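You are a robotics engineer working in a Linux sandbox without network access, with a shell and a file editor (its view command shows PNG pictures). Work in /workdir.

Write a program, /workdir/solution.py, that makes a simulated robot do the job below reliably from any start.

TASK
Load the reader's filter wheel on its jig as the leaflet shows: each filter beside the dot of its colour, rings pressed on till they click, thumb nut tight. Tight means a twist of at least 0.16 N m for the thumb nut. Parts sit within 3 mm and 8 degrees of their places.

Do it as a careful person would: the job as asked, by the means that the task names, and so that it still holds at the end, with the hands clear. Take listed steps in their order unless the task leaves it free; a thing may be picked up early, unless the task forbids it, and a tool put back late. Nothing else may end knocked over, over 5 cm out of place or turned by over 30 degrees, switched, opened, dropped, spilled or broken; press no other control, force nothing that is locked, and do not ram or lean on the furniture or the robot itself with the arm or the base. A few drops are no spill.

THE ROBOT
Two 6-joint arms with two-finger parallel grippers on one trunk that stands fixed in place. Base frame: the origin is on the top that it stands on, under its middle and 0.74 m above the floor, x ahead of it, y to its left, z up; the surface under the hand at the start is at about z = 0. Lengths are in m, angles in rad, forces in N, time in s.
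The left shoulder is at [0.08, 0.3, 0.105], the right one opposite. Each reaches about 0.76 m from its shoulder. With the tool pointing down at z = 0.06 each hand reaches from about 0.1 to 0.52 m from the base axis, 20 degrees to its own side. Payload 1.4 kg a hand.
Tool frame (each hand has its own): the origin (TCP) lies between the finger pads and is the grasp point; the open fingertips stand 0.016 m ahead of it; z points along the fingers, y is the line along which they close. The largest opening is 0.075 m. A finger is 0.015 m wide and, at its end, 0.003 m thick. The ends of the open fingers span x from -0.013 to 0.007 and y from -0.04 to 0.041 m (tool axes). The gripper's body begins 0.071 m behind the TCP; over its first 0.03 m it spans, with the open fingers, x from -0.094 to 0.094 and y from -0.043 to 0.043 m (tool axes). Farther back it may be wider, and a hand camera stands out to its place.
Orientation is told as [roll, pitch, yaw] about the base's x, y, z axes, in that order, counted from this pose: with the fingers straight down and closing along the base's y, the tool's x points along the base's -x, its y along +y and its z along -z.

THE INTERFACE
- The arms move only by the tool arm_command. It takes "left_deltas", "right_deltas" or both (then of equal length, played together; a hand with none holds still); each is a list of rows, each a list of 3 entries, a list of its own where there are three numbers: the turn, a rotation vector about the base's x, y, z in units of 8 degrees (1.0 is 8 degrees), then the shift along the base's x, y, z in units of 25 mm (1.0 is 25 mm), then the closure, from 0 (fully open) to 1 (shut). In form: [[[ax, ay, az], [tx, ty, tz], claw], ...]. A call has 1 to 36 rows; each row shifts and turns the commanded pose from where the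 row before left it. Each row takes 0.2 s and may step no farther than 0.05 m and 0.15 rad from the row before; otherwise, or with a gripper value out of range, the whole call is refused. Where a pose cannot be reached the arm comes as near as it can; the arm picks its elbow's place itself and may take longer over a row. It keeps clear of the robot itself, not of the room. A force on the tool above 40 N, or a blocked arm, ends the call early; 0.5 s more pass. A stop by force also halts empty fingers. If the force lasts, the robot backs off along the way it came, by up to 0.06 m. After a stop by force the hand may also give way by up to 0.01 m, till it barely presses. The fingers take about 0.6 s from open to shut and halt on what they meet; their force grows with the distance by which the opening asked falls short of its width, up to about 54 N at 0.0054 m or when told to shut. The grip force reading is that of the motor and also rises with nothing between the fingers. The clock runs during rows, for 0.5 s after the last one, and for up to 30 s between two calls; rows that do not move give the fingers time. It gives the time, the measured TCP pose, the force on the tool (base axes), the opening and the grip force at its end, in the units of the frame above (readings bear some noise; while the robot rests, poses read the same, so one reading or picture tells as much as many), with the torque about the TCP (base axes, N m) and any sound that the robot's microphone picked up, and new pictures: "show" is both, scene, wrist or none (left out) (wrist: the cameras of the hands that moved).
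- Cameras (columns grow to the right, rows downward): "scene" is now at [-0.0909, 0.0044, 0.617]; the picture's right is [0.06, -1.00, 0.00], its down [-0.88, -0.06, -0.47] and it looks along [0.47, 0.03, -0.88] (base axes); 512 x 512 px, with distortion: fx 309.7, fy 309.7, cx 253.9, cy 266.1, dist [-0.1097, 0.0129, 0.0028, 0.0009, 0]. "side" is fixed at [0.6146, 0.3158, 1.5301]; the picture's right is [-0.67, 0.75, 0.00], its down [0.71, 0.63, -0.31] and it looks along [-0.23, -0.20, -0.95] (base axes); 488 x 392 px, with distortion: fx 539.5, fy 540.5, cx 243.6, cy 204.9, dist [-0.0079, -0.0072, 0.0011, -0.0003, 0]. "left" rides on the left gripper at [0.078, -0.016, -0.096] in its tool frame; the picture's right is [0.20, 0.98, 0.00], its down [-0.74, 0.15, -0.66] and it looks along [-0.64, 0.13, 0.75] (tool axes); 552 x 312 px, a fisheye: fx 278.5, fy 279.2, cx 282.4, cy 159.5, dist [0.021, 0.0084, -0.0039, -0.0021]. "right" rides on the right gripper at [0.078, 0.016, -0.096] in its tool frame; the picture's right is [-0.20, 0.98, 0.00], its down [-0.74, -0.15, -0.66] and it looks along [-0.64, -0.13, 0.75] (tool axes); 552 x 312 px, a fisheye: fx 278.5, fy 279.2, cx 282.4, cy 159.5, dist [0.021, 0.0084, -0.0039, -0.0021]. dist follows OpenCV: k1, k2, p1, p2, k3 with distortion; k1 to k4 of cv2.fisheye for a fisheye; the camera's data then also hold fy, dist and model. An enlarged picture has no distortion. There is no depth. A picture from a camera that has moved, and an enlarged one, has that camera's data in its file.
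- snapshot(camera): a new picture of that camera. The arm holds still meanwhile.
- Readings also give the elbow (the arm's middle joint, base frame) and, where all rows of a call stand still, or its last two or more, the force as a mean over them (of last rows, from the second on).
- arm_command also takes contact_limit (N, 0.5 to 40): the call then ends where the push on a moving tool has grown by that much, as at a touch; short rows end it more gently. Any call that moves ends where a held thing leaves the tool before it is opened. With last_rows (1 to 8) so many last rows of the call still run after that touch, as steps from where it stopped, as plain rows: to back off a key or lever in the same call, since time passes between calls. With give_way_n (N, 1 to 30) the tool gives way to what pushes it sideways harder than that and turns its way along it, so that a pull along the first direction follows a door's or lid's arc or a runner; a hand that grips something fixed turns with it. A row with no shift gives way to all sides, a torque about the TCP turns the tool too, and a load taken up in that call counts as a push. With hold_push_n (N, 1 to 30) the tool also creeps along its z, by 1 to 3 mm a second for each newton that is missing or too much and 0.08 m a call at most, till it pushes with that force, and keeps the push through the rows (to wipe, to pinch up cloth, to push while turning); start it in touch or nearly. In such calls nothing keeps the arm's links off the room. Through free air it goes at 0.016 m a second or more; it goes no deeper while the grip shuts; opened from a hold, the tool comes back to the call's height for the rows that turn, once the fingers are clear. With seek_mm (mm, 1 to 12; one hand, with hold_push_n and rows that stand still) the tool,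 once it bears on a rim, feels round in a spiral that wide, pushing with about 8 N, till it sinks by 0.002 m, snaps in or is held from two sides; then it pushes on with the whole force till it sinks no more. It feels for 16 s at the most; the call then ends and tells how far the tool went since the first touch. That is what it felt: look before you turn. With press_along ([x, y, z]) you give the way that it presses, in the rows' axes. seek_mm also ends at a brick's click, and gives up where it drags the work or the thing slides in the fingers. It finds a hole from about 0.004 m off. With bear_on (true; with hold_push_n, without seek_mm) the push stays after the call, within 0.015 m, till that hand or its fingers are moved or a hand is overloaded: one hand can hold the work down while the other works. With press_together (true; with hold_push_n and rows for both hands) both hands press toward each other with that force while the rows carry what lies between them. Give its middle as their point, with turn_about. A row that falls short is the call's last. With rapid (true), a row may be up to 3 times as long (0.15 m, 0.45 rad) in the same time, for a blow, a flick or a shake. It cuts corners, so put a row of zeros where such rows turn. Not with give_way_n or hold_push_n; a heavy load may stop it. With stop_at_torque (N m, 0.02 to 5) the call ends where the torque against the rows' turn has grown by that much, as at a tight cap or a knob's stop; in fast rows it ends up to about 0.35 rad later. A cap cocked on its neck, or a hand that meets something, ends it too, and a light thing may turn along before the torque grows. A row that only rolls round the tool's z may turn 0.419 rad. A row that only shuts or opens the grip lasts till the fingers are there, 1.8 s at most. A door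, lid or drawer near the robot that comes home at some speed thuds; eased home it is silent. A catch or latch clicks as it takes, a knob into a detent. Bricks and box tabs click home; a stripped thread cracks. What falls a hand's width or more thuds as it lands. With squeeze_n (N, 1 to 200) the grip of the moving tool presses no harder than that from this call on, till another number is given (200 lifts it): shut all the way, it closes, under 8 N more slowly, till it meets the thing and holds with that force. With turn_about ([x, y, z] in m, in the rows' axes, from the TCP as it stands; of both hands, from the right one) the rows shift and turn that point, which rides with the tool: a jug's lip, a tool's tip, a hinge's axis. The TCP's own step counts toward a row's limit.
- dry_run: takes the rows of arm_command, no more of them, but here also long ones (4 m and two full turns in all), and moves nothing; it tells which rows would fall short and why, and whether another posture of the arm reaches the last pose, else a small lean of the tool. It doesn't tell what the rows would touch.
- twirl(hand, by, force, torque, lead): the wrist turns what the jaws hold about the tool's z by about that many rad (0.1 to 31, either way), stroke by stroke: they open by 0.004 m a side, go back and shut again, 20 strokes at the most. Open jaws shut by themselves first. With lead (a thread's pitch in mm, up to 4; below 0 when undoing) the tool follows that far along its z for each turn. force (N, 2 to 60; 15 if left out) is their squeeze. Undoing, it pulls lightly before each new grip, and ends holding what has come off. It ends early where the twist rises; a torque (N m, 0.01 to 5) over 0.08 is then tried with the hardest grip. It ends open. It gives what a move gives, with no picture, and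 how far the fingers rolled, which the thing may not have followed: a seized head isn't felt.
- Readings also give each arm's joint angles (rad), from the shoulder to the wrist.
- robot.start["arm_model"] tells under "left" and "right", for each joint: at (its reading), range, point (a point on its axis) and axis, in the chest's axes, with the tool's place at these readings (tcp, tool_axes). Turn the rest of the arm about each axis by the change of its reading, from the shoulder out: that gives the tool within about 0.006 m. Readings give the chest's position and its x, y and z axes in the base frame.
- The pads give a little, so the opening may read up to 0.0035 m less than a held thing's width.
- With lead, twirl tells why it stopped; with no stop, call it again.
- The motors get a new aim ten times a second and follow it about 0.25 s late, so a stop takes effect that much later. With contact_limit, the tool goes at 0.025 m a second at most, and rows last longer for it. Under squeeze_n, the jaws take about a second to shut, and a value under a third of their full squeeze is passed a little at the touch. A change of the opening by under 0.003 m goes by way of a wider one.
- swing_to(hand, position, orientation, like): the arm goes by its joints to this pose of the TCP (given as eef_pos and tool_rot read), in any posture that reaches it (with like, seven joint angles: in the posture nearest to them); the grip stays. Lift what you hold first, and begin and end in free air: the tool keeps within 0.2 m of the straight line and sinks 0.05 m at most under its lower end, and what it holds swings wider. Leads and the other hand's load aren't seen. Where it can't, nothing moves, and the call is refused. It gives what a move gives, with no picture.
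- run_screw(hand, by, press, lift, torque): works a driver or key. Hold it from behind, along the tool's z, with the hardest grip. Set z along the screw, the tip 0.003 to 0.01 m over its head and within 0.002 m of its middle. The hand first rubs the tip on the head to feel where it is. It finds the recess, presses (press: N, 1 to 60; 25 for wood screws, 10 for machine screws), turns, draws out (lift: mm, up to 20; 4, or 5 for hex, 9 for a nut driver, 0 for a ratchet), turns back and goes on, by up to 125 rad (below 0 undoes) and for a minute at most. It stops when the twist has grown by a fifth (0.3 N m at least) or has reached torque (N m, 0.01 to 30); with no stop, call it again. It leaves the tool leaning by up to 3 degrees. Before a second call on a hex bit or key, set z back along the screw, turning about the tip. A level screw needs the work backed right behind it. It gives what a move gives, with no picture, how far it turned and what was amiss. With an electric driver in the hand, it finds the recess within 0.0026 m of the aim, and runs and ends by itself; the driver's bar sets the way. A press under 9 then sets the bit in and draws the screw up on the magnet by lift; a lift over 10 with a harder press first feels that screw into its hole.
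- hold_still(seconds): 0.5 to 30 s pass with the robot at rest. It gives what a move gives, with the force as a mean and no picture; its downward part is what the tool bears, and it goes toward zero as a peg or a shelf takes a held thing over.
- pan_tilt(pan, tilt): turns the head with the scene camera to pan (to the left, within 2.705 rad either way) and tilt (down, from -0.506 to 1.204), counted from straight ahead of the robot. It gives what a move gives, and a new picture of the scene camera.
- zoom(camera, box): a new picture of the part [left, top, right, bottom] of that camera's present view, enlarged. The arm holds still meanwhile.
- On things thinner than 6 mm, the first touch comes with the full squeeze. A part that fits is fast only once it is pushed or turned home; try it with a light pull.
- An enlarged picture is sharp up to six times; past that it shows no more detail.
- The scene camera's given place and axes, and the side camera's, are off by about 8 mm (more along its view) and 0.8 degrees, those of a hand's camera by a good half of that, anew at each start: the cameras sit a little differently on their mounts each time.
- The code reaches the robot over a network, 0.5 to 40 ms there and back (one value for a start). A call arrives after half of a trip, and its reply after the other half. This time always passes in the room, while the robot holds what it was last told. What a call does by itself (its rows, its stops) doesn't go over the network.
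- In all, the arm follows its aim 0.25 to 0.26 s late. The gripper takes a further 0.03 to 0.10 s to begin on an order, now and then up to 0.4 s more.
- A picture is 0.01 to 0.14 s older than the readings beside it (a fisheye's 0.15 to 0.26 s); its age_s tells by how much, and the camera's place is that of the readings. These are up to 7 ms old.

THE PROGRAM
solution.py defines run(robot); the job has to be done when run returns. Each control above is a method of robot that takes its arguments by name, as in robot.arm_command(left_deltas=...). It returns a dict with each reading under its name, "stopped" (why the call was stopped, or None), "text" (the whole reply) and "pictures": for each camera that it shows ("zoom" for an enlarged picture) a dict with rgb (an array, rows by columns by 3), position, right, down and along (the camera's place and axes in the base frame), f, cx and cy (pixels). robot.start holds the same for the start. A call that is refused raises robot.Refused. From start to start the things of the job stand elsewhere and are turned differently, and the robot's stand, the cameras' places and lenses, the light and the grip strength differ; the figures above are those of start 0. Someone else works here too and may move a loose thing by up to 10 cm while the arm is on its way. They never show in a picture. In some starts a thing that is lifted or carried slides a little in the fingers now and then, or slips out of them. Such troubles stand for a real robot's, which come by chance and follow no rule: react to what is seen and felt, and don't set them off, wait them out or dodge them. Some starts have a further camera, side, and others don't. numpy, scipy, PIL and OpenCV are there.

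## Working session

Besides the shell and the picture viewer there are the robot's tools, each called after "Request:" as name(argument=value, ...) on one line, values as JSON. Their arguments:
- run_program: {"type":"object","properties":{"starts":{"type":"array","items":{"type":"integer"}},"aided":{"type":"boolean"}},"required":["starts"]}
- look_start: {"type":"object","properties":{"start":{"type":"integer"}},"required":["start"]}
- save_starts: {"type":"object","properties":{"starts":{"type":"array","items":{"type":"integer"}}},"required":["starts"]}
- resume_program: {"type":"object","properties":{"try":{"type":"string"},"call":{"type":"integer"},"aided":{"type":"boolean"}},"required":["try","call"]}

Start 0 reads:
time_s: 0.0
left_eef_pos: [0.3992, 0.2978, 0.1189]
left_tool_rot: [-0.002, -0.005, 0.004]
left_wrist_force: [-0.7, -0.2, -0.3]
left_ft_torque: [0.01, 0.02, 0.02]
left_opening: 0.075
left_gripper_force: 0.0
left_joint angles: [0.003, 0.431, 0.0, 1.323, 1.382, 1.569, 0.007]
left_elbow: [0.1905, 0.2991, 0.347]
right_eef_pos: [0.3977, -0.2978, 0.1311]
right_tool_rot: [0.003, 0.002, -0.002]
right_wrist_force: [-1.1, 0.7, 0.4]
right_ft_torque: [0.0, -0.01, 0.02]
right_opening: 0.0751
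right_gripper_force: 0.0
right_joint angles: [0.005, 0.435, 0.0, 1.269, 1.438, 1.567, 0.005]
right_elbow: [0.1914, -0.2983, 0.3412]
chest position: [-0.0001, 0.0, 0.105]
chest axes: [[1.0, 0.0, 0.0], [0.0, 1.0, 0.0], [0.0, 0.0, 1.0]]
head pan, tilt: [0.063, 1.082]
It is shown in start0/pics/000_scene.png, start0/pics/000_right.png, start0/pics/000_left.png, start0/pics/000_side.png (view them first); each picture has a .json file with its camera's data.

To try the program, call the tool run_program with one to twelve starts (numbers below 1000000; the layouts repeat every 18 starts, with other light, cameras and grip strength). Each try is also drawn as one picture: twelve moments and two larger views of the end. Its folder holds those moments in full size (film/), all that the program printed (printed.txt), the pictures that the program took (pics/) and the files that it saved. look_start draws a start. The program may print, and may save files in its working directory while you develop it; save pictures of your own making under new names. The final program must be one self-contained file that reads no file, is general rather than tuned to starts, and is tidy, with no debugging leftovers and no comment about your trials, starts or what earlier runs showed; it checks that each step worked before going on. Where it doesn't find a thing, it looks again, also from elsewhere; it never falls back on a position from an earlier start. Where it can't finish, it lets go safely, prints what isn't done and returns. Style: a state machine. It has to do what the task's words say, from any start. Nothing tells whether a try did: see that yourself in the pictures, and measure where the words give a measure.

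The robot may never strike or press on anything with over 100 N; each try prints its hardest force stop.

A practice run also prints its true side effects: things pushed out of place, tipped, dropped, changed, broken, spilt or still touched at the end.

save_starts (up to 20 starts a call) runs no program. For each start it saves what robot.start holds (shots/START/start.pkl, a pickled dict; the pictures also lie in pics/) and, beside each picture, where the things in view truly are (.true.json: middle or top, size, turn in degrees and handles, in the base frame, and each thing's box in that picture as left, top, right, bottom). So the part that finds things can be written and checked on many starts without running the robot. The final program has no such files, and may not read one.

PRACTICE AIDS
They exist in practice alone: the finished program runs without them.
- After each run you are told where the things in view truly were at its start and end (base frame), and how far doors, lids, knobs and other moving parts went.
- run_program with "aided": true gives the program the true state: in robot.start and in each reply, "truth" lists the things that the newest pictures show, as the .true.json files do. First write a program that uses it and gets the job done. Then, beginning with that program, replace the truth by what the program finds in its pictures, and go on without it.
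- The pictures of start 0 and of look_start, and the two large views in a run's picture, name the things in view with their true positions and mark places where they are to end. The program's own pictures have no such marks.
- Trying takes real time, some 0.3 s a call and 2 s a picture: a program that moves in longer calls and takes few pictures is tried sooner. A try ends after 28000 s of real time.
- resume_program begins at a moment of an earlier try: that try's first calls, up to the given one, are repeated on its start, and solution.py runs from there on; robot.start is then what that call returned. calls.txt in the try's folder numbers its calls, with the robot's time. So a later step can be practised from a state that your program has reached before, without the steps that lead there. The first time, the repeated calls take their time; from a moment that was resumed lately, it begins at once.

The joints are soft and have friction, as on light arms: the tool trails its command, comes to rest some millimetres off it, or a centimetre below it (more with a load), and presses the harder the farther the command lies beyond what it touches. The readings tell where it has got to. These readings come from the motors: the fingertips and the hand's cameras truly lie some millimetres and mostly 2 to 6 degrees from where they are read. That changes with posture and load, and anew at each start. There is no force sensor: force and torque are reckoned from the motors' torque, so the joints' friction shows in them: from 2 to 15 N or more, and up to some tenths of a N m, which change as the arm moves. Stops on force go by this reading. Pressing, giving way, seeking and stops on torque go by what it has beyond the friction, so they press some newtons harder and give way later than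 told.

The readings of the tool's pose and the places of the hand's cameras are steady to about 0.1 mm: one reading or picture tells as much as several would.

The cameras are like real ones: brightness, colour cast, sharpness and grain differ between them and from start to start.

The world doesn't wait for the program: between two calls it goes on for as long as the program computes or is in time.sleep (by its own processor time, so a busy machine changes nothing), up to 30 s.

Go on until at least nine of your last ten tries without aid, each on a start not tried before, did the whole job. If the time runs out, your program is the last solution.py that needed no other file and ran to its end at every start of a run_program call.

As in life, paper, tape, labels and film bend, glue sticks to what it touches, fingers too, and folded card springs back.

```bash
cd /workdir; ls -laR . | head -50; cat start0/pics/*.json; nproc; free -g; python3 -c "import cv2, scipy, numpy; print(cv2.__version__, scipy.__version__, numpy.__version__)"
```

```text
.:
total 16
drwxr-xr-x  4 agent agent 4096 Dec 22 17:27 .
drwxr-xr-x 22 root  root  4096 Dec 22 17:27 ..
drwxr-xr-x  2 agent agent 4096 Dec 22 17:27 pics
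drwxr-xr-x  3 agent agent 4096 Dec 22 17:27 start0

./pics:
total 8
drwxr-xr-x 2 agent agent 4096 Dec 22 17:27 .
drwxr-xr-x 4 agent agent 4096 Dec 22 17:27 ..

./start0:
total 12
drwxr-xr-x 3 agent agent 4096 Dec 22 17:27 .
drwxr-xr-x 4 agent agent 4096 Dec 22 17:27 ..
drwxr-xr-x 2 agent agent 4096 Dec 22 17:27 pics

./start0/pics:
total 1088
drwxr-xr-x 2 agent agent   4096 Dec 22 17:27 .
drwxr-xr-x 3 agent agent   4096 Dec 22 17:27 ..
-rw-r--r-- 1 agent agent    275 Jan  1  1970 000_left.json
-rw-r--r-- 1 agent agent 195125 Jan  1  1970 000_left.png
-rw-r--r-- 1 agent agent    276 Jan  1  1970 000_right.json
-rw-r--r-- 1 agent agent 253560 Jan  1  1970 000_right.png
-rw-r--r-- 1 agent agent    275 Jan  1  1970 000_scene.json
-rw-r--r-- 1 agent agent 349168 Jan  1  1970 000_scene.png
-rw-r--r-- 1 agent agent    277 Jan  1  1970 000_side.json
-rw-r--r-- 1 agent agent 284483 Jan  1  1970 000_side.png
{"position": [0.3199, 0.2808, 0.2167], "right": [-0.2048, 0.9788, -0.0024], "down": [0.7347, 0.1553, 0.6605], "along": [0.6468, 0.1335, -0.7509], "f": 278.5, "cx": 282.4, "cy": 159.5, "fy": 279.2, "dist": [0.021, 0.0084, -0.0039, -0.0021], "model": "fisheye", "age_s": 0.196}{"position": [0.3192, -0.2824, 0.2285], "right": [0.2052, 0.9787, 0.0036], "down": [0.7397, -0.1575, 0.6541], "along": [0.6408, -0.1316, -0.7564], "f": 278.5, "cx": 282.4, "cy": 159.5, "fy": 279.2, "dist": [0.021, 0.0084, -0.0039, -0.0021], "model": "fisheye", "age_s": 0.174}{"position": [-0.0909, 0.0044, 0.617], "right": [0.0624, -0.9981, 0.0], "down": [-0.8815, -0.0551, -0.4689], "along": [0.468, 0.0293, -0.8832], "f": 309.7, "cx": 253.9, "cy": 266.1, "fy": 309.7, "dist": [-0.1097, 0.0129, 0.0028, 0.0009, 0], "model": "radial", "age_s": 0.041}{"position": [0.6146, 0.3158, 1.5301], "right": [-0.665, 0.7468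, 0.0], "down": [0.7106, 0.6328, -0.3076], "along": [-0.2297, -0.2045, -0.9515], "f": 539.5, "cx": 243.6, "cy": 204.9, "fy": 540.5, "dist": [-0.0079, -0.0072, 0.0011, -0.0003, 0], "model": "radial", "age_s": 0.038}2
               total        used        free      shared  buff/cache   available
Mem:               3           0           3           0           0           3
Swap:              0           0           0
4.12.0 1.16.1 2.3.5
```

View /workdir/start0/pics/000_scene.png

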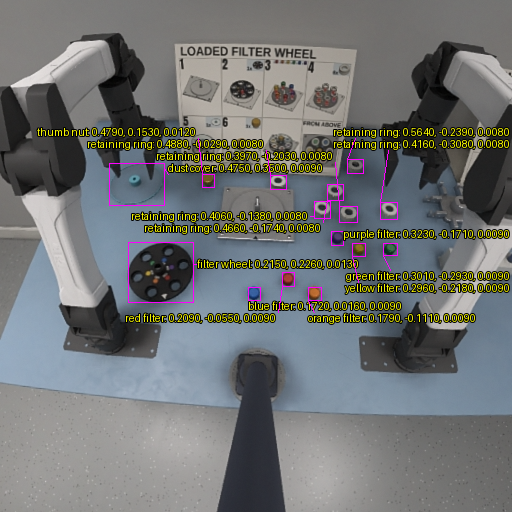

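View /workdir/start0/pics/000_right.png

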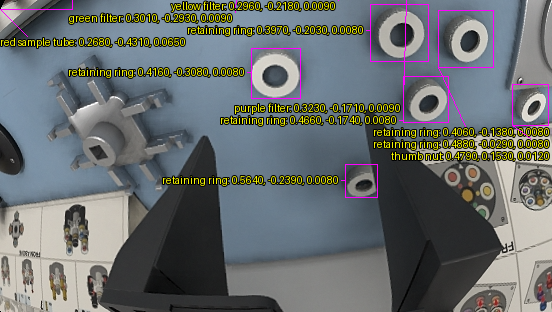

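View /workdir/start0/pics/000_left.png

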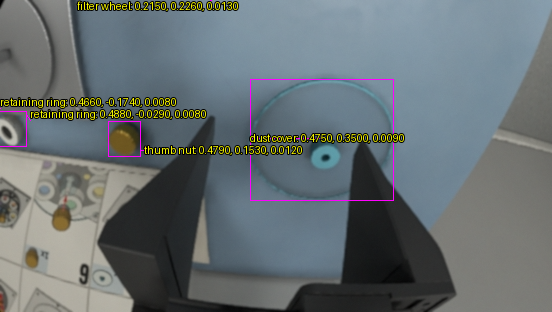

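View /workdir/start0/pics/000_side.png

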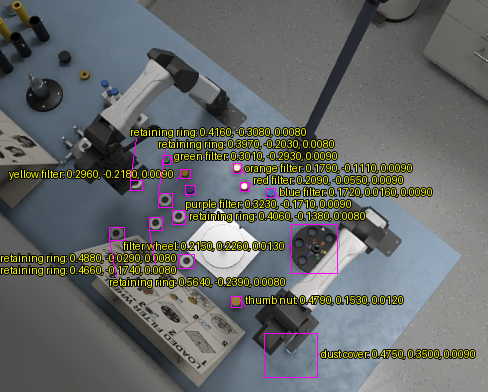

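Request:
save_starts(starts=[0,1,2,3,4,5,6,7,8,9,10,11,12,13,14,15,16,17])

```text
shots/0: start.pkl, pics/000_scene.true.json, pics/000_right.true.json, pics/000_left.true.json, pics/000_side.true.json
shots/1: start.pkl, pics/000_scene.true.json, pics/000_right.true.json, pics/000_left.true.json, pics/000_side.true.json
shots/2: start.pkl, pics/000_scene.true.json, pics/000_right.true.json, pics/000_left.true.json, pics/000_side.true.json
shots/3: start.pkl, pics/000_scene.true.json, pics/000_right.true.json, pics/000_left.true.json, pics/000_side.true.json
shots/4: start.pkl, pics/000_scene.true.json, pics/000_right.true.json, pics/000_left.true.json, pics/000_side.true.json
shots/5: start.pkl, pics/000_scene.true.json, pics/000_right.true.json, pics/000_left.true.json, pics/000_side.true.json
shots/6: start.pkl, pics/000_scene.true.json, pics/000_right.true.json, pics/000_left.true.json, pics/000_side.true.json
shots/7: start.pkl, pics/000_scene.true.json, pics/000_right.true.json, pics/000_left.true.json, pics/000_side.true.json
shots/8: start.pkl, pics/000_scene.true.json, pics/000_right.true.json, pics/000_left.true.json, pics/000_side.true.json
shots/9: start.pkl, pics/000_scene.true.json, pics/000_right.true.json, pics/000_left.true.json, pics/000_side.true.json
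shots/10: start.pkl, pics/000_scene.true.json, pics/000_right.true.json, pics/000_left.true.json, pics/000_side.true.json
shots/11: start.pkl, pics/000_scene.true.json, pics/000_right.true.json, pics/000_left.true.json, pics/000_side.true.json
shots/12: start.pkl, pics/000_scene.true.json, pics/000_right.true.json, pics/000_left.true.json, pics/000_side.true.json
shots/13: start.pkl, pics/000_scene.true.json, pics/000_right.true.json, pics/000_left.true.json, pics/000_side.true.json
shots/14: start.pkl, pics/000_scene.true.json, pics/000_right.true.json, pics/000_left.true.json, pics/000_side.true.json
shots/15: start.pkl, pics/000_scene.true.json, pics/000_right.true.json, pics/000_left.true.json, pics/000_side.true.json
shots/16: start.pkl, pics/000_scene.true.json, pics/000_right.true.json, pics/000_left.true.json, pics/000_side.true.json
shots/17: start.pkl, pics/000_scene.true.json, pics/000_right.true.json, pics/000_left.true.json, pics/000_side.true.json
```

```bash
cd /workdir; cat > solution.py <<'EOF'
import pickle
def run(robot):
    s = robot.start
    for k,v in s.items():
        if k!='pictures': print(k, v)
    print(dir(robot))
    r = robot.zoom(camera='scene', box=[170,35,370,185])
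    print(r['text'])
    print({k:v for k,v in r['pictures']['zoom'].items() if k!='rgb'}, r['pictures']['zoom']['rgb'].shape)
    for b in ([175,55,265,115],[262,55,362,118],[175,110,265,180],[260,110,360,180],[120,230,205,315],[210,175,305,250],[100,150,225,215],[235,200,405,310]):
        r = robot.zoom(camera='scene', box=b)
        print(r['pictures']['zoom']['rgb'].shape)
EOF
```

```text
(no output)
```

Request:
run_program(starts=[0], aided=true)

```text
start 0: the program ran to its end; ended at 0 s after 9 calls; force stops 0; side effects: none; picture: runs/002_start0/film.png
truly, at the start (base frame, m): filter wheel middle [0.215, 0.226, 0.013], turned -70.0 degrees; purple filter middle [0.323, -0.171, 0.009], turned -94.0 degrees; blue filter middle [0.172, 0.016, 0.009], turned -176.0 degrees; green filter middle [0.301, -0.293, 0.009], turned -134.0 degrees; yellow filter middle [0.296, -0.218, 0.009], turned -156.0 degrees; orange filter middle [0.179, -0.111, 0.009], turned -31.0 degrees; red filter middle [0.209, -0.055, 0.009], turned -135.0 degrees; dust cover middle [0.475, 0.35, 0.009], turned 66.0 degrees; retaining ring middle [0.406, -0.138, 0.008], turned -6.0 degrees; retaining ring middle [0.397, -0.203, 0.008], turned -101.0 degrees; retaining ring middle [0.416, -0.308, 0.008], turned -70.0 degrees; retaining ring middle [0.488, -0.029, 0.008], turned 19.0 degrees; retaining ring middle [0.466, -0.174, 0.008], turned -5.0 degrees; retaining ring middle [0.564, -0.239, 0.008], turned -28.0 degrees; thumb nut middle [0.479, 0.153, 0.012], turned -127.0 degrees; red sample tube middle [0.268, -0.431, 0.065], turned -90.0 degrees
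truly, at the end (base frame, m): filter wheel middle [0.215, 0.226, 0.013], turned -70.0 degrees; purple filter middle [0.323, -0.171, 0.009], turned -94.0 degrees; blue filter middle [0.172, 0.016, 0.009], turned -176.0 degrees; green filter middle [0.301, -0.293, 0.009], turned -134.0 degrees; yellow filter middle [0.296, -0.218, 0.009], turned -156.0 degrees; orange filter middle [0.179, -0.111, 0.009], turned -31.0 degrees; red filter middle [0.209, -0.055, 0.009], turned -135.0 degrees; dust cover middle [0.475, 0.35, 0.009], turned 66.0 degrees; retaining ring middle [0.406, -0.138, 0.008], turned -6.0 degrees; retaining ring middle [0.397, -0.203, 0.008], turned -101.0 degrees; retaining ring middle [0.416, -0.308, 0.008], turned -70.0 degrees; retaining ring middle [0.488, -0.029, 0.008], turned 19.0 degrees; retaining ring middle [0.466, -0.174, 0.008], turned -5.0 degrees; retaining ring middle [0.564, -0.239, 0.008], turned -28.0 degrees; thumb nut middle [0.479, 0.153, 0.012], turned -127.0 degrees; red sample tube middle [0.268, -0.431, 0.065], turned -90.0 degrees
': 'red sample tube', 'centre': [0.268, -0.431, 0.065], 'size': [0.022, 0.022, 0.12], 'yaw': -90.0, 'tilt': 2, 'foot_top_z': [0.005, 0.125]}]
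arm_model {'left': {'at': [0.00401, 0.4304, 0.0, 1.32261, 1.38317, 1.56853, 0.00698], 'range': [[-2.58309, 3.01942], [-1.53589, 2.05949], [0.0, 0.0], [0.03491, 3.05433], [-1.53589, 1.53589], [0.03491, 3.10669], [-2.05949, 2.05949]], 'point': [[0.06, 0.3, -0.0409], [0.08, 0.2999, 0.0], [0.08, 0.2999, 0.0], [0.1901, 0.2995, 0.24], [0.4419, 0.2985, 0.2546], [0.4819, 0.2983, 0.1808], [0.4426, 0.2984, 0.1453]], 'axis': [[0.0, 0.0, -1.0], [0.004, 1.0, 0.0], [0.0, 0.0, 0.0], [0.004, 1.0, 0.0], [0.004, 1.0, 0.0], [1.0, -0.004, 0.0056], [-0.0056, 0.0023, 1.0]], 'slides': [False, False, False, False, False, False, False], 'tcp': [0.3993, 0.298, 0.0141], 'tool_axes': [[-1.0, -0.0031, -0.0056], [-0.0031, 1.0, -0.0023], [0.0056, -0.0023, -1.0]]}, 'right': {'at': [0.00454, 0.43511, 0.0, 1.26973, 1.43885, 1.56765, 0.00611], 'range': [[-2.58309, 3.01942], [-1.53589, 2.05949], [0.0, 0.0], [0.03491, 3.05433], [-1.53589, 1.53589], [0.03491, 3.10669], [-2.05949, 2.05949]], 'point': [[0.06, -0.3, -0.0409], [0.08, -0.2999, 0.0], [0.08, -0.2999, 0.0], [0.1913, -0.2994, 0.2394], [0.4421, -0.2982, 0.2662], [0.4814, -0.2981, 0.1921], [0.4419, -0.2981, 0.1569]], 'axis': [[0.0, 0.0, 1.0], [-0.0046, 1.0, 0.0], [0.0, 0.0, 0.0], [-0.0046, 1.0, 0.0], [-0.0046, 1.0, 0.0], [-1.0, -0.0046, 0.002], [-0.0021, 0.0032, -1.0]], 'slides': [False, False, False, False, False, False, False], 'tcp': [0.3976, -0.2977, 0.026], 'tool_axes': [[-1.0, 0.0015, 0.0021], [0.0015, 1.0, 0.0032], [-0.0021, 0.0032, -1.0]]}}
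['Refused', '__class__', '__delattr__', '__dict__', '__dir__', '__doc__', '__eq__', '__firstlineno__', '__format__', '__ge__', '__getattr__', '__getattribute__', '__getstate__', '__gt__', '__hash__', '__init__', '__init_subclass__', '__le__', '__lt__', '__module__', '__ne__', '__new__', '__reduce__', '__reduce_ex__', '__repr__', '__setattr__', '__sizeof__', '__static_attributes__', '__str__', '__subclasshook__', '__weakref__', '_answer', '_n', 'start']
2.34 times; it has an f, cx and cy of its own
{'position': array([-0.0909,  0.0044,  0.617 ]), 'right': array([ 0.0624, -0.9981,  0.    ]), 'down': array([-0.8815, -0.0551, -0.4689]), 'along': array([ 0.468 ,  0.0293, -0.8832]), 'f': 726.1, 'cx': 214.3, 'cy': 649.5, 'age_s': 0.024} (512, 512, 3)
(512, 512, 3)
(512, 512, 3)
(512, 512, 3)
(512, 512, 3)
(512, 512, 3)
(512, 512, 3)
(512, 512, 3)
(512, 512, 3)
```

```bash
cd /workdir; ls -R runs/002_start0; cat runs/002_start0/printed.txt | cut -c1-6000; cat runs/002_start0/calls.txt; cat shots/0/pics/000_scene.true.json
```

```text
runs/002_start0:
calls.txt
film
film.png
pics
printed.txt
solution.py

runs/002_start0/film:
00_0s.png
01_0s.png
02_0s.png
03_0s.png
04_0s.png
05_0s.png
06_0s.png
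07_0s.png
08_0s.png
09_0s.png
10_0s.png
11_0s.png

runs/002_start0/pics:
000_left.json
000_left.png
000_right.json
000_right.png
000_scene.json
000_scene.png
000_side.json
000_side.png
001_zoom.json
001_zoom.png
002_zoom.json
002_zoom.png
003_zoom.json
003_zoom.png
004_zoom.json
004_zoom.png
005_zoom.json
005_zoom.png
006_zoom.json
006_zoom.png
007_zoom.json
007_zoom.png
008_zoom.json
008_zoom.png
009_zoom.json
009_zoom.png
stopped None
text time_s: 0.0
left_eef_pos: [0.3992, 0.2978, 0.1189]
left_tool_rot: [-0.002, -0.005, 0.004]
left_wrist_force: [-0.7, -0.2, -0.3]
left_ft_torque: [0.01, 0.02, 0.02]
left_opening: 0.075
left_gripper_force: 0.0
left_joint angles: [0.003, 0.431, 0.0, 1.323, 1.382, 1.569, 0.007]
left_elbow: [0.1905, 0.2991, 0.347]
right_eef_pos: [0.3977, -0.2978, 0.1311]
right_tool_rot: [0.003, 0.002, -0.002]
right_wrist_force: [-1.1, 0.7, 0.4]
right_ft_torque: [0.0, -0.01, 0.02]
right_opening: 0.0751
right_gripper_force: 0.0
right_joint angles: [0.005, 0.435, 0.0, 1.269, 1.438, 1.567, 0.005]
right_elbow: [0.1914, -0.2983, 0.3412]
chest position: [-0.0001, 0.0, 0.105]
chest axes: [[1.0, 0.0, 0.0], [0.0, 1.0, 0.0], [0.0, 0.0, 1.0]]
head pan, tilt: [0.063, 1.082]
time_s 0.0
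left_eef_pos [0.3992, 0.2978, 0.1189]
left_tool_rot [-0.002, -0.005, 0.004]
left_wrist_force [-0.7, -0.2, -0.3]
left_ft_torque [0.01, 0.02, 0.02]
left_opening 0.075
left_gripper_force 0.0
left_joint angles [0.003, 0.431, 0.0, 1.323, 1.382, 1.569, 0.007]
left_elbow [0.1905, 0.2991, 0.347]
right_eef_pos [0.3977, -0.2978, 0.1311]
right_tool_rot [0.003, 0.002, -0.002]
right_wrist_force [-1.1, 0.7, 0.4]
right_ft_torque [0.0, -0.01, 0.02]
right_opening 0.0751
right_gripper_force 0.0
right_joint angles [0.005, 0.435, 0.0, 1.269, 1.438, 1.567, 0.005]
right_elbow [0.1914, -0.2983, 0.3412]
chest position [-0.0001, 0.0, 0.105]
chest axes [[1.0, 0.0, 0.0], [0.0, 1.0, 0.0], [0.0, 0.0, 1.0]]
head pan, tilt [0.063, 1.082]
truth [{'name': 'filter wheel', 'centre': [0.215, 0.226, 0.013], 'size': [0.142, 0.146, 0.026], 'yaw': -70.0, 'tilt': 0, 'foot_top_z': [0.0, 0.026]}, {'name': 'purple filter', 'centre': [0.323, -0.171, 0.009], 'size': [0.025, 0.024, 0.017], 'yaw': -94.0, 'tilt': 0, 'foot_top_z': [0.0, 0.017]}, {'name': 'blue filter', 'centre': [0.172, 0.016, 0.009], 'size': [0.025, 0.024, 0.017], 'yaw': -176.0, 'tilt': 0, 'foot_top_z': [0.0, 0.017]}, {'name': 'green filter', 'centre': [0.301, -0.293, 0.009], 'size': [0.025, 0.024, 0.017], 'yaw': -134.0, 'tilt': 0, 'foot_top_z': [0.0, 0.017]}, {'name': 'yellow filter', 'centre': [0.296, -0.218, 0.009], 'size': [0.025, 0.024, 0.017], 'yaw': -156.0, 'tilt': 0, 'foot_top_z': [0.0, 0.017]}, {'name': 'orange filter', 'centre': [0.179, -0.111, 0.009], 'size': [0.025, 0.024, 0.017], 'yaw': -31.0, 'tilt': 0, 'foot_top_z': [0.0, 0.017]}, {'name': 'red filter', 'centre': [0.209, -0.055, 0.009], 'size': [0.025, 0.024, 0.017], 'yaw': -135.0, 'tilt': 0, 'foot_top_z': [0.0, 0.017]}, {'name': 'dust cover', 'centre': [0.475, 0.35, 0.009], 'size': [0.142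, 0.142, 0.017], 'yaw': 66.0, 'tilt': 0, 'foot_top_z': [0.0, 0.017]}, {'name': 'retaining ring', 'centre': [0.406, -0.138, 0.008], 'size': [0.039, 0.039, 0.015], 'yaw': -6.0, 'tilt': 0, 'foot_top_z': [0.0, 0.015]}, {'name': 'retaining ring', 'centre': [0.397, -0.203, 0.008], 'size': [0.039, 0.039, 0.015], 'yaw': -101.0, 'tilt': 0, 'foot_top_z': [0.0, 0.015]}, {'name': 'retaining ring', 'centre': [0.416, -0.308, 0.008], 'size': [0.039, 0.039, 0.015], 'yaw': -70.0, 'tilt': 0, 'foot_top_z': [0.0, 0.015]}, {'name': 'retaining ring', 'centre': [0.488, -0.029, 0.008], 'size': [0.039, 0.039, 0.015], 'yaw': 19.0, 'tilt': 0, 'foot_top_z': [0.0, 0.015]}, {'name': 'retaining ring', 'centre': [0.466, -0.174, 0.008], 'size': [0.039, 0.039, 0.015], 'yaw': -5.0, 'tilt': 0, 'foot_top_z': [0.0, 0.015]}, {'name': 'retaining ring', 'centre': [0.564, -0.239, 0.008], 'size': [0.039, 0.039, 0.015], 'yaw': -28.0, 'tilt': 0, 'foot_top_z': [0.0, 0.015]}, {'name': 'thumb nut', 'centre': [0.479, 0.153, 0.012], 'size': [0.03, 0.03, 0.024], 'yaw': -127.0, 'tilt': 0, 'foot_top_z': [0.0, 0.024]}, {'name': 'red sample tube', 'centre': [0.268, -0.431, 0.065], 'size': [0.022, 0.022, 0.12], 'yaw': -90.0, 'tilt': 2, 'foot_top_z': [0.005, 0.125]}]
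arm_model {'left': {'at': [0.00401, 0.4304, 0.0, 1.32261, 1.38317, 1.56853, 0.00698], 'range': [[-2.58309, 3.01942], [-1.53589, 2.05949], [0.0, 0.0], [0.03491, 3.05433], [-1.53589, 1.53589], [0.03491, 3.10669], [-2.05949, 2.05949]], 'point': [[0.06, 0.3, -0.0409], [0.08, 0.2999, 0.0], [0.08, 0.2999, 0.0], [0.1901, 0.2995, 0.24], [0.4419, 0.2985, 0.2546], [0.4819, 0.2983, 0.1808], [0.4426, 0.2984, 0.1453]], 'axis': [[0.0, 0.0, -1.0], [0.004, 1.0, 0.0], [0.0, 0.0, 0.0], [0.004, 1.0, 0.0], [0.004, 1.0, 0.0], [1.0, -0.004, 0.0056], [-0.0056, 0.0023, 1.0]], 'slides': [False, False, False, False, False, False, False], 'tcp': [0.3993, 0.298, 0.0141], 'tool_axes': [[-1.0, -0.0031, -0.0056], [-0.0031, 1.0, -0.0023], [0.0056, -0.0023, -1.0]]}, 'right': {'at': [0.00454, 0.43511, 0.0, 1.26973, 1.43885, 1.56765, 0.00611], 'range': [[-2.58309, 3.01942], [-1.53589, 2.05949], [0.0, 0.0], [0.03491, 3.05433], [-1.53589, 1.53589], [0.03491, 3.10669], [-2.05949, 2.05949]], 'point': [[0.06, -0.3, -0.0409], [0.08, -0.2999, 0.0], [0.08, -0.2999, 0.0], [0.1913, -0.2994, 0.2394], [0.4421, -0.2982, 0.2662], [0.4814, -0.2981, 0.1921], [0.4419, -0.2981, 0.1569]], 'axis': [[0.0, 0.0, 1.0], [-0.0046, 1.0, 0.0], [0.0, 0.0, 0.0], [-0.0046, 1.0, 0.0], [-0.0046, 1.0, 0.0], [-1.0, -0.0046, 0.002], [-0.0021, 0.0032, -1.0]], 'slides': [False, False, False, False, False, False, False], 'tcp': [0.3976, -0.2977, 0.026], 'tool_axes': [[-1.0, 0.0015, 0.0021], [0.0015, 1.0, 0.0032], [-0.0021, 0.0032, -1.0]]}}
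['Refused', '__class__', '__delattr__', '__dict__', '__dir__', '__doc__', '__eq__', '__firstlineno__', '__format__', '__ge__', '__getattr__', '__getattribute__', '__getstate__', '__gt__', '__hash__', '__init__', '__init_subclass__', '__le__', '__lt__', '__module__', '__ne__', '__new__', '__reduce__', '__reduce_ex__', '__repr__', '__setattr__', '__sizeof__', '__static_attributes__', '__str__', '__subclasshook__', '__weakref__', '_answer', '_n', 'start']
2.34 times; it has an f, cx and cy of its own
{'position': array([-0.0909,  0.0044,  0.617 ]), 'right': array([ 0.0624, -0.9981,  0.    ]), 'down': array([-0.8815, -0.0551, -0.4689]), 'along': array([ 0.468 ,  0.0293, -0.8832]), 'f': 726.1, 'cx': 214.3, 'cy': 649.5, 'age_s': 0.024} (512, 512, 3)
(512, 512, 3)
(512, 512, 3)
(512, 512, 3)
(512, 512, 3)
(512, 512, 3)
(512, 512, 3)
(512, 512, 3)
(512, 512, 3)
1 0.1 s zoom
2 0.1 s zoom
3 0.2 s zoom
4 0.2 s zoom
5 0.3 s zoom
6 0.3 s zoom
7 0.3 s zoom
8 0.4 s zoom
9 0.5 s zoom
{"time_s": 0.0, "things": [{"name": "filter wheel", "centre": [0.215, 0.226, 0.013], "size": [0.142, 0.146, 0.026], "yaw": -70.0, "tilt": 0, "foot_top_z": [0.0, 0.026], "box": [128, 242, 193, 302]}, {"name": "purple filter", "centre": [0.323, -0.171, 0.009], "size": [0.025, 0.024, 0.017], "yaw": -94.0, "tilt": 0, "foot_top_z": [0.0, 0.017], "box": [331, 231, 343, 245]}, {"name": "blue filter", "centre": [0.172, 0.016, 0.009], "size": [0.025, 0.024, 0.017], "yaw": -176.0, "tilt": 0, "foot_top_z": [0.0, 0.017], "box": [248, 287, 260, 300]}, {"name": "green filter", "centre": [0.301, -0.293, 0.009], "size": [0.025, 0.024, 0.017], "yaw": -134.0, "tilt": 0, "foot_top_z": [0.0, 0.017], "box": [383, 243, 397, 255]}, {"name": "yellow filter", "centre": [0.296, -0.218, 0.009], "size": [0.025, 0.024, 0.017], "yaw": -156.0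, "tilt": 0, "foot_top_z": [0.0, 0.017], "box": [352, 243, 365, 256]}, {"name": "orange filter", "centre": [0.179, -0.111, 0.009], "size": [0.025, 0.024, 0.017], "yaw": -31.0, "tilt": 0, "foot_top_z": [0.0, 0.017], "box": [308, 287, 321, 300]}, {"name": "red filter", "centre": [0.209, -0.055, 0.009], "size": [0.025, 0.024, 0.017], "yaw": -135.0, "tilt": 0, "foot_top_z": [0.0, 0.017], "box": [282, 272, 294, 286]}, {"name": "dust cover", "centre": [0.475, 0.35, 0.009], "size": [0.142, 0.142, 0.017], "yaw": 66.0, "tilt": 0, "foot_top_z": [0.0, 0.017], "box": [109, 163, 164, 205]}, {"name": "retaining ring", "centre": [0.406, -0.138, 0.008], "size": [0.039, 0.039, 0.015], "yaw": -6.0, "tilt": 0, "foot_top_z": [0.0, 0.015], "box": [314, 201, 330, 218]}, {"name": "retaining ring", "centre": [0.397, -0.203, 0.008], "size": [0.039, 0.039, 0.015], "yaw": -101.0, "tilt": 0, "foot_top_z": [0.0, 0.015], "box": [339, 206, 357, 222]}, {"name": "retaining ring", "centre": [0.416, -0.308, 0.008], "size": [0.039, 0.039, 0.015], "yaw": -70.0, "tilt": 0, "foot_top_z": [0.0, 0.015], "box": [380, 202, 397, 219]}, {"name": "retaining ring", "centre": [0.488, -0.029, 0.008], "size": [0.039, 0.039, 0.015], "yaw": 19.0, "tilt": 0, "foot_top_z": [0.0, 0.015], "box": [270, 175, 286, 189]}, {"name": "retaining ring", "centre": [0.466, -0.174, 0.008], "size": [0.039, 0.039, 0.015], "yaw": -5.0, "tilt": 0, "foot_top_z": [0.0, 0.015], "box": [327, 184, 343, 200]}, {"name": "retaining ring", "centre": [0.564, -0.239, 0.008], "size": [0.039, 0.039, 0.015], "yaw": -28.0, "tilt": 0, "foot_top_z": [0.0, 0.015], "box": [347, 159, 363, 173]}, {"name": "thumb nut", "centre": [0.479, 0.153, 0.012], "size": [0.03, 0.03, 0.024], "yaw": -127.0, "tilt": 0, "foot_top_z": [0.0, 0.024], "box": [202, 174, 214, 187]},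 {"name": "red sample tube", "centre": [0.268, -0.431, 0.065], "size": [0.022, 0.022, 0.12], "yaw": -90.0, "tilt": 2, "foot_top_z": [0.005, 0.125]}]}
```

View /workdir/runs/002_start0/pics/001_zoom.png

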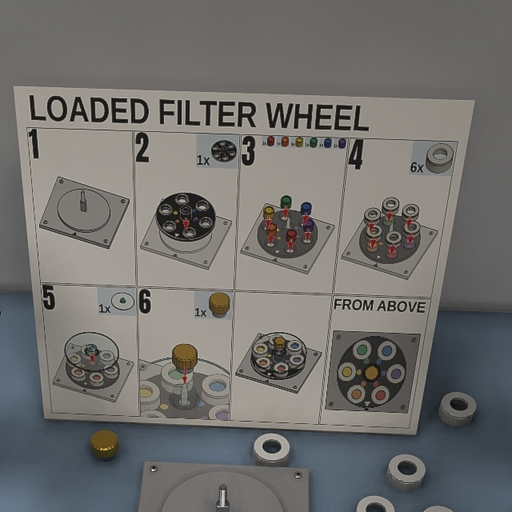

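```bash
cd /workdir; mkdir -p tmp; cat > mont.py <<'EOF'
import sys, cv2, numpy as np
def mont(ims, cols, out, scale=1.0, labels=None):
    ims=[cv2.imread(i) if isinstance(i,str) else i for i in ims]
    h=max(i.shape[0] for i in ims); w=max(i.shape[1] for i in ims)
    rows=(len(ims)+cols-1)//cols
    M=np.zeros((rows*h,cols*w,3),np.uint8)
    for k,i in enumerate(ims):
        y,x=(k//cols)*h,(k%cols)*w
        M[y:y+i.shape[0],x:x+i.shape[1]]=i
        if labels: cv2.putText(M,str(labels[k]),(x+4,y+16),0,0.55,(0,255,255),1,cv2.LINE_AA)
    if scale!=1: M=cv2.resize(M,None,fx=scale,fy=scale,interpolation=cv2.INTER_AREA if scale<1 else cv2.INTER_CUBIC)
    cv2.imwrite(out,M)
if __name__=='__main__':
    import os
    mont(sys.argv[4:],int(sys.argv[2]),sys.argv[1],float(sys.argv[3]),[os.path.basename(a)[:-4] for a in sys.argv[4:]])
EOF
python3 mont.py tmp/a.png 2 1 runs/002_start0/pics/00[2-5]_zoom.png; python3 mont.py tmp/b.png 2 1 runs/002_start0/pics/00[6-9]_zoom.png
```

```text
(no output)
```

View /workdir/tmp/a.png

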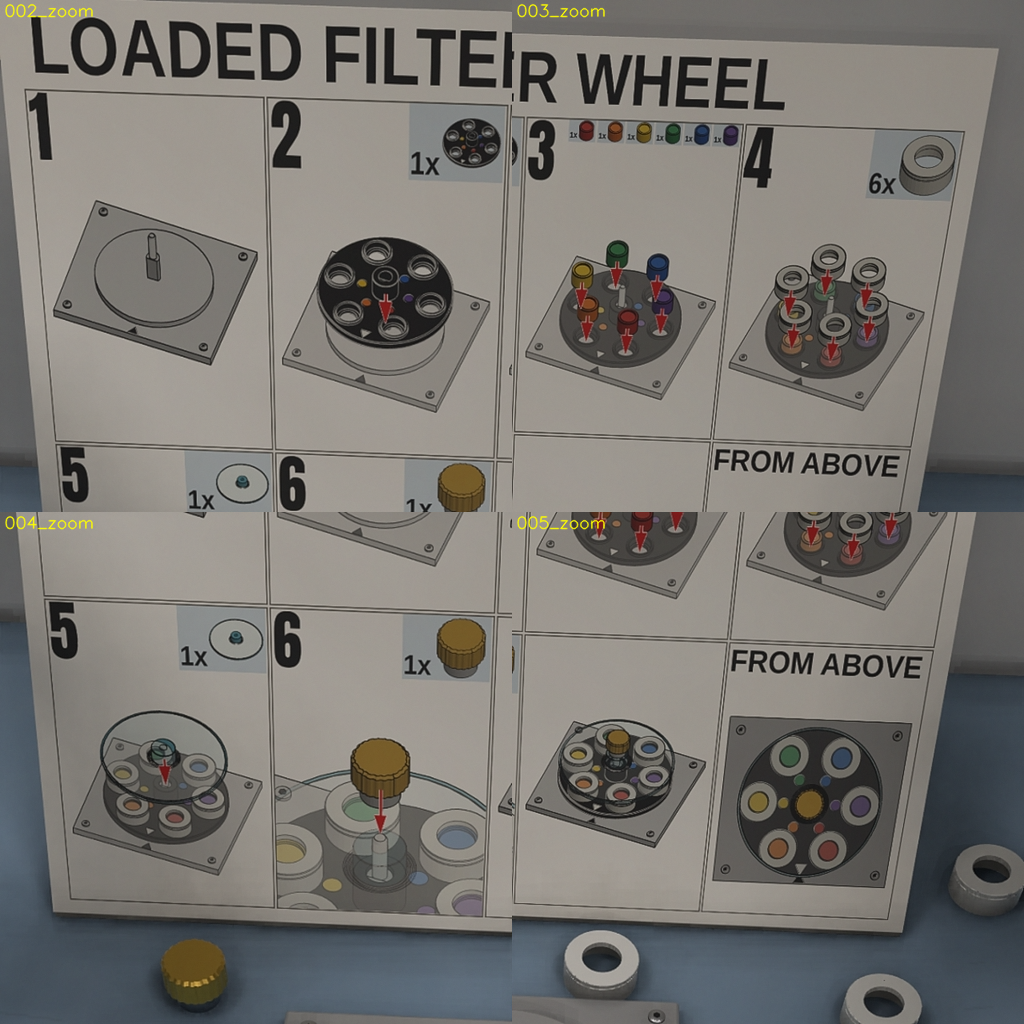

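View /workdir/tmp/b.png

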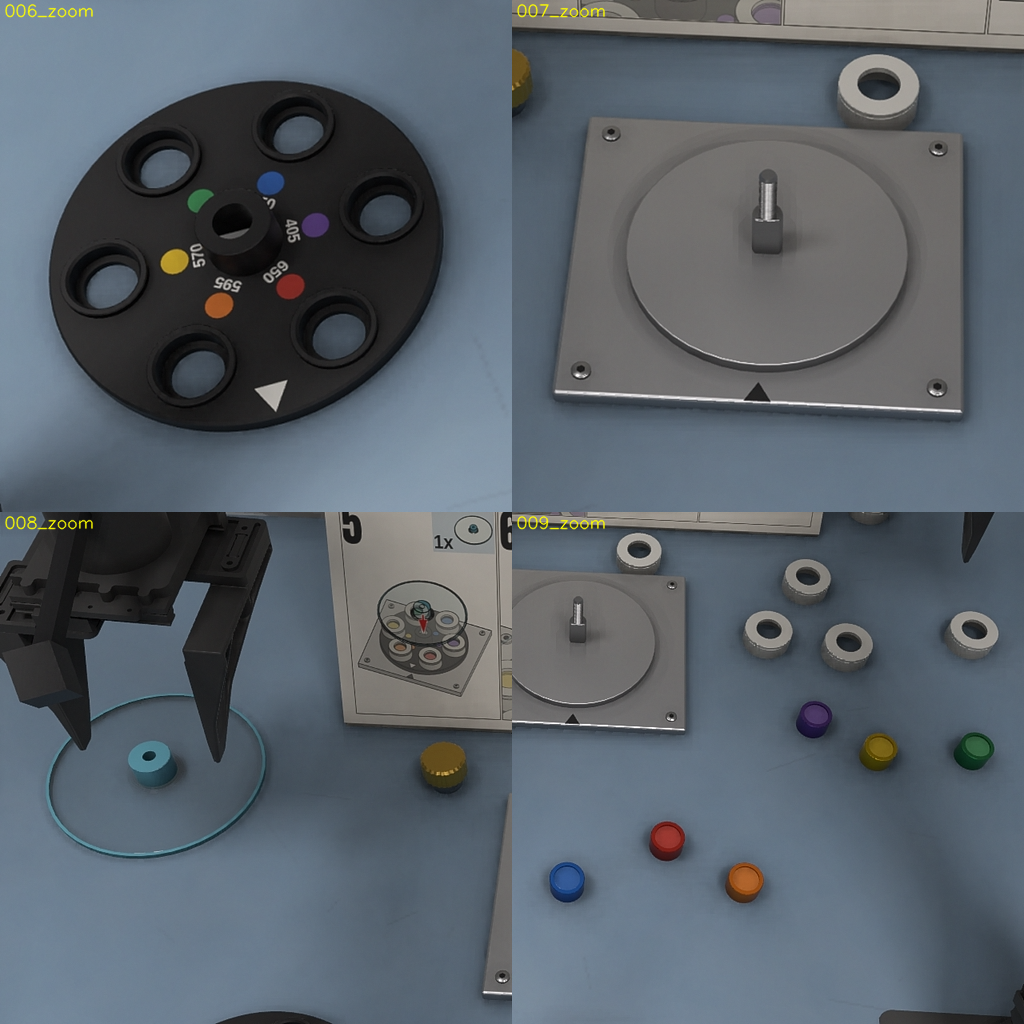

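```bash
cd /workdir; python3 - <<'EOF'
import pickle, cv2, numpy as np, json
from mont import mont
ims=[]
for s in range(18):
    d=pickle.load(open(f'shots/{s}/start.pkl','rb'))
    ims.append(d['pictures']['scene']['rgb'][20:400,:,::-1].copy())
    print(s, list(d['pictures']), d['left_eef_pos'], d['right_eef_pos'], d['head pan, tilt'], d['chest position'], d['pictures']['scene']['position'], d['pictures']['scene']['f'],d['pictures']['scene']['rgb'].shape,d['pictures']['left']['rgb'].shape, d['pictures']['left']['f'])
mont(ims[:9],3,'tmp/a.png',1,list(range(9)))
mont(ims[9:],3,'tmp/b.png',1,list(range(9,18)))
EOF
```

```text
0 ['scene', 'right', 'left', 'side'] [0.3992, 0.2978, 0.1189] [0.3977, -0.2978, 0.1311] [0.063, 1.082] [-0.0001, 0.0, 0.105] [-0.0909  0.0044  0.617 ] 309.7 (512, 512, 3) (312, 552, 3) 278.5
1 ['scene', 'right', 'left', 'side'] [0.3991, 0.2978, 0.1204] [0.3986, -0.2982, 0.1309] [0.087, 1.023] [0.0001, -0.0001, 0.105] [-0.0866  0.0064  0.6213] 281.2 (512, 512, 3) (312, 552, 3) 278.5
2 ['scene', 'right', 'left', 'side'] [0.3969, 0.2977, 0.1341] [0.3973, -0.2975, 0.1302] [0.061, 0.984] [0.0001, -0.0001, 0.1052] [-0.0837  0.0046  0.6242] 314.2 (512, 512, 3) (312, 552, 3) 278.5
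3 ['scene', 'right', 'left', 'side'] [0.3984, 0.298, 0.1315] [0.3979, -0.2981, 0.1307] [0.065, 0.887] [-0.0, 0.0, 0.105] [-0.0772  0.0053  0.632 ] 329.8 (512, 512, 3) (312, 552, 3) 278.5
4 ['scene', 'right', 'left', 'side'] [0.3995, 0.298, 0.1105] [0.3982, -0.2978, 0.1309] [0.009, 0.955] [-0.0001, -0.0001, 0.1051] [-8.150e-02  6.000e-04  6.264e-01] 272.7 (512, 512, 3) (312, 552, 3) 278.5
5 ['scene', 'right', 'left', 'side'] [0.3981, 0.2975, 0.1321] [0.398, -0.2982, 0.1309] [0.035, 1.009] [0.0, 0.0001, 0.1051] [-0.0853  0.0027  0.6223] 324.2 (512, 512, 3) (312, 552, 3) 278.5
6 ['scene', 'right', 'left', 'side'] [0.3983, 0.2976, 0.133] [0.3988, -0.2977, 0.1307] [0.019, 1.051] [0.0001, 0.0001, 0.1051] [-0.0884  0.0013  0.6192] 269.1 (512, 512, 3) (312, 552, 3) 278.5
7 ['scene', 'right', 'left', 'side'] [0.3989, 0.2978, 0.1246] [0.3974, -0.298, 0.131] [0.063, 0.942] [-0.0, 0.0, 0.1049] [-0.0809  0.005   0.6274] 280.7 (512, 512, 3) (312, 552, 3) 278.5
8 ['scene', 'right', 'left', 'side'] [0.3987, 0.298, 0.1315] [0.3981, -0.2979, 0.1308] [-0.169, 1.018] [0.0001, 0.0, 0.1049] [-0.0871 -0.0125  0.6216] 265.8 (512, 512, 3) (312, 552, 3) 278.5
9 ['scene', 'right', 'left', 'side'] [0.3982, 0.2979, 0.1321] [0.3997, -0.298, 0.1303] [0.017, 1.047] [-0.0002, -0.0002, 0.1049] [-0.0882  0.0012  0.6194] 286.8 (512, 512, 3) (312, 552, 3) 278.5
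10 ['scene', 'right', 'left', 'side'] [0.3995, 0.2976, 0.1129] [0.3996, -0.2985, 0.1309] [-0.323, 0.976] [0.0001, 0.0, 0.1051] [-0.0869 -0.0245  0.6248] 322.4 (512, 512, 3) (312, 552, 3) 278.5
11 ['scene', 'right', 'left', 'side'] [0.3987, 0.2979, 0.1261] [0.3985, -0.2981, 0.1307] [0.731, 0.925] [0.0001, -0.0001, 0.105] [-0.1002  0.0537  0.6288] 276.8 (512, 512, 3) (312, 552, 3) 278.5
12 ['scene', 'right', 'left', 'side'] [0.3998, 0.2977, 0.1151] [0.3979, -0.2976, 0.1308] [-0.026, 0.96] [-0.0001, -0.0001, 0.1052] [-0.0819 -0.0021  0.626 ] 329.0 (512, 512, 3) (312, 552, 3) 278.5
13 ['scene', 'right', 'left', 'side'] [0.3984, 0.2977, 0.1315] [0.3986, -0.2981, 0.131] [-0.173, 1.002] [0.0001, -0.0001, 0.1049] [-0.0859 -0.013   0.6229] 315.4 (512, 512, 3) (312, 552, 3) 278.5
14 ['scene', 'right', 'left', 'side'] [0.3994, 0.2978, 0.1186] [0.3993, -0.2982, 0.1307] [-0.019, 1.052] [-0.0, 0.0, 0.1051] [-0.0885 -0.0015  0.6191] 332.0 (512, 512, 3) (312, 552, 3) 278.5
15 ['scene', 'right', 'left', 'side'] [0.3975, 0.298, 0.1302] [0.3999, -0.298, 0.1304] [-0.045, 0.946] [-0.0, 0.0001, 0.1049] [-0.081  -0.0036  0.6272] 277.0 (512, 512, 3) (312, 552, 3) 278.5
16 ['scene', 'right', 'left', 'side'] [0.3981, 0.298, 0.1314] [0.3979, -0.298, 0.1306] [0.031, 0.962] [-0.0001, 0.0001, 0.1052] [-0.0821  0.0025  0.6258] 313.0 (512, 512, 3) (312, 552, 3) 278.5
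17 ['scene', 'right', 'left', 'side'] [0.3988, 0.2982, 0.1307] [0.3991, -0.2977, 0.1304] [-0.304, 1.049] [-0.0001, -0.0001, 0.105] [-0.0915 -0.0214  0.6193] 318.2 (512, 512, 3) (312, 552, 3) 278.5
```

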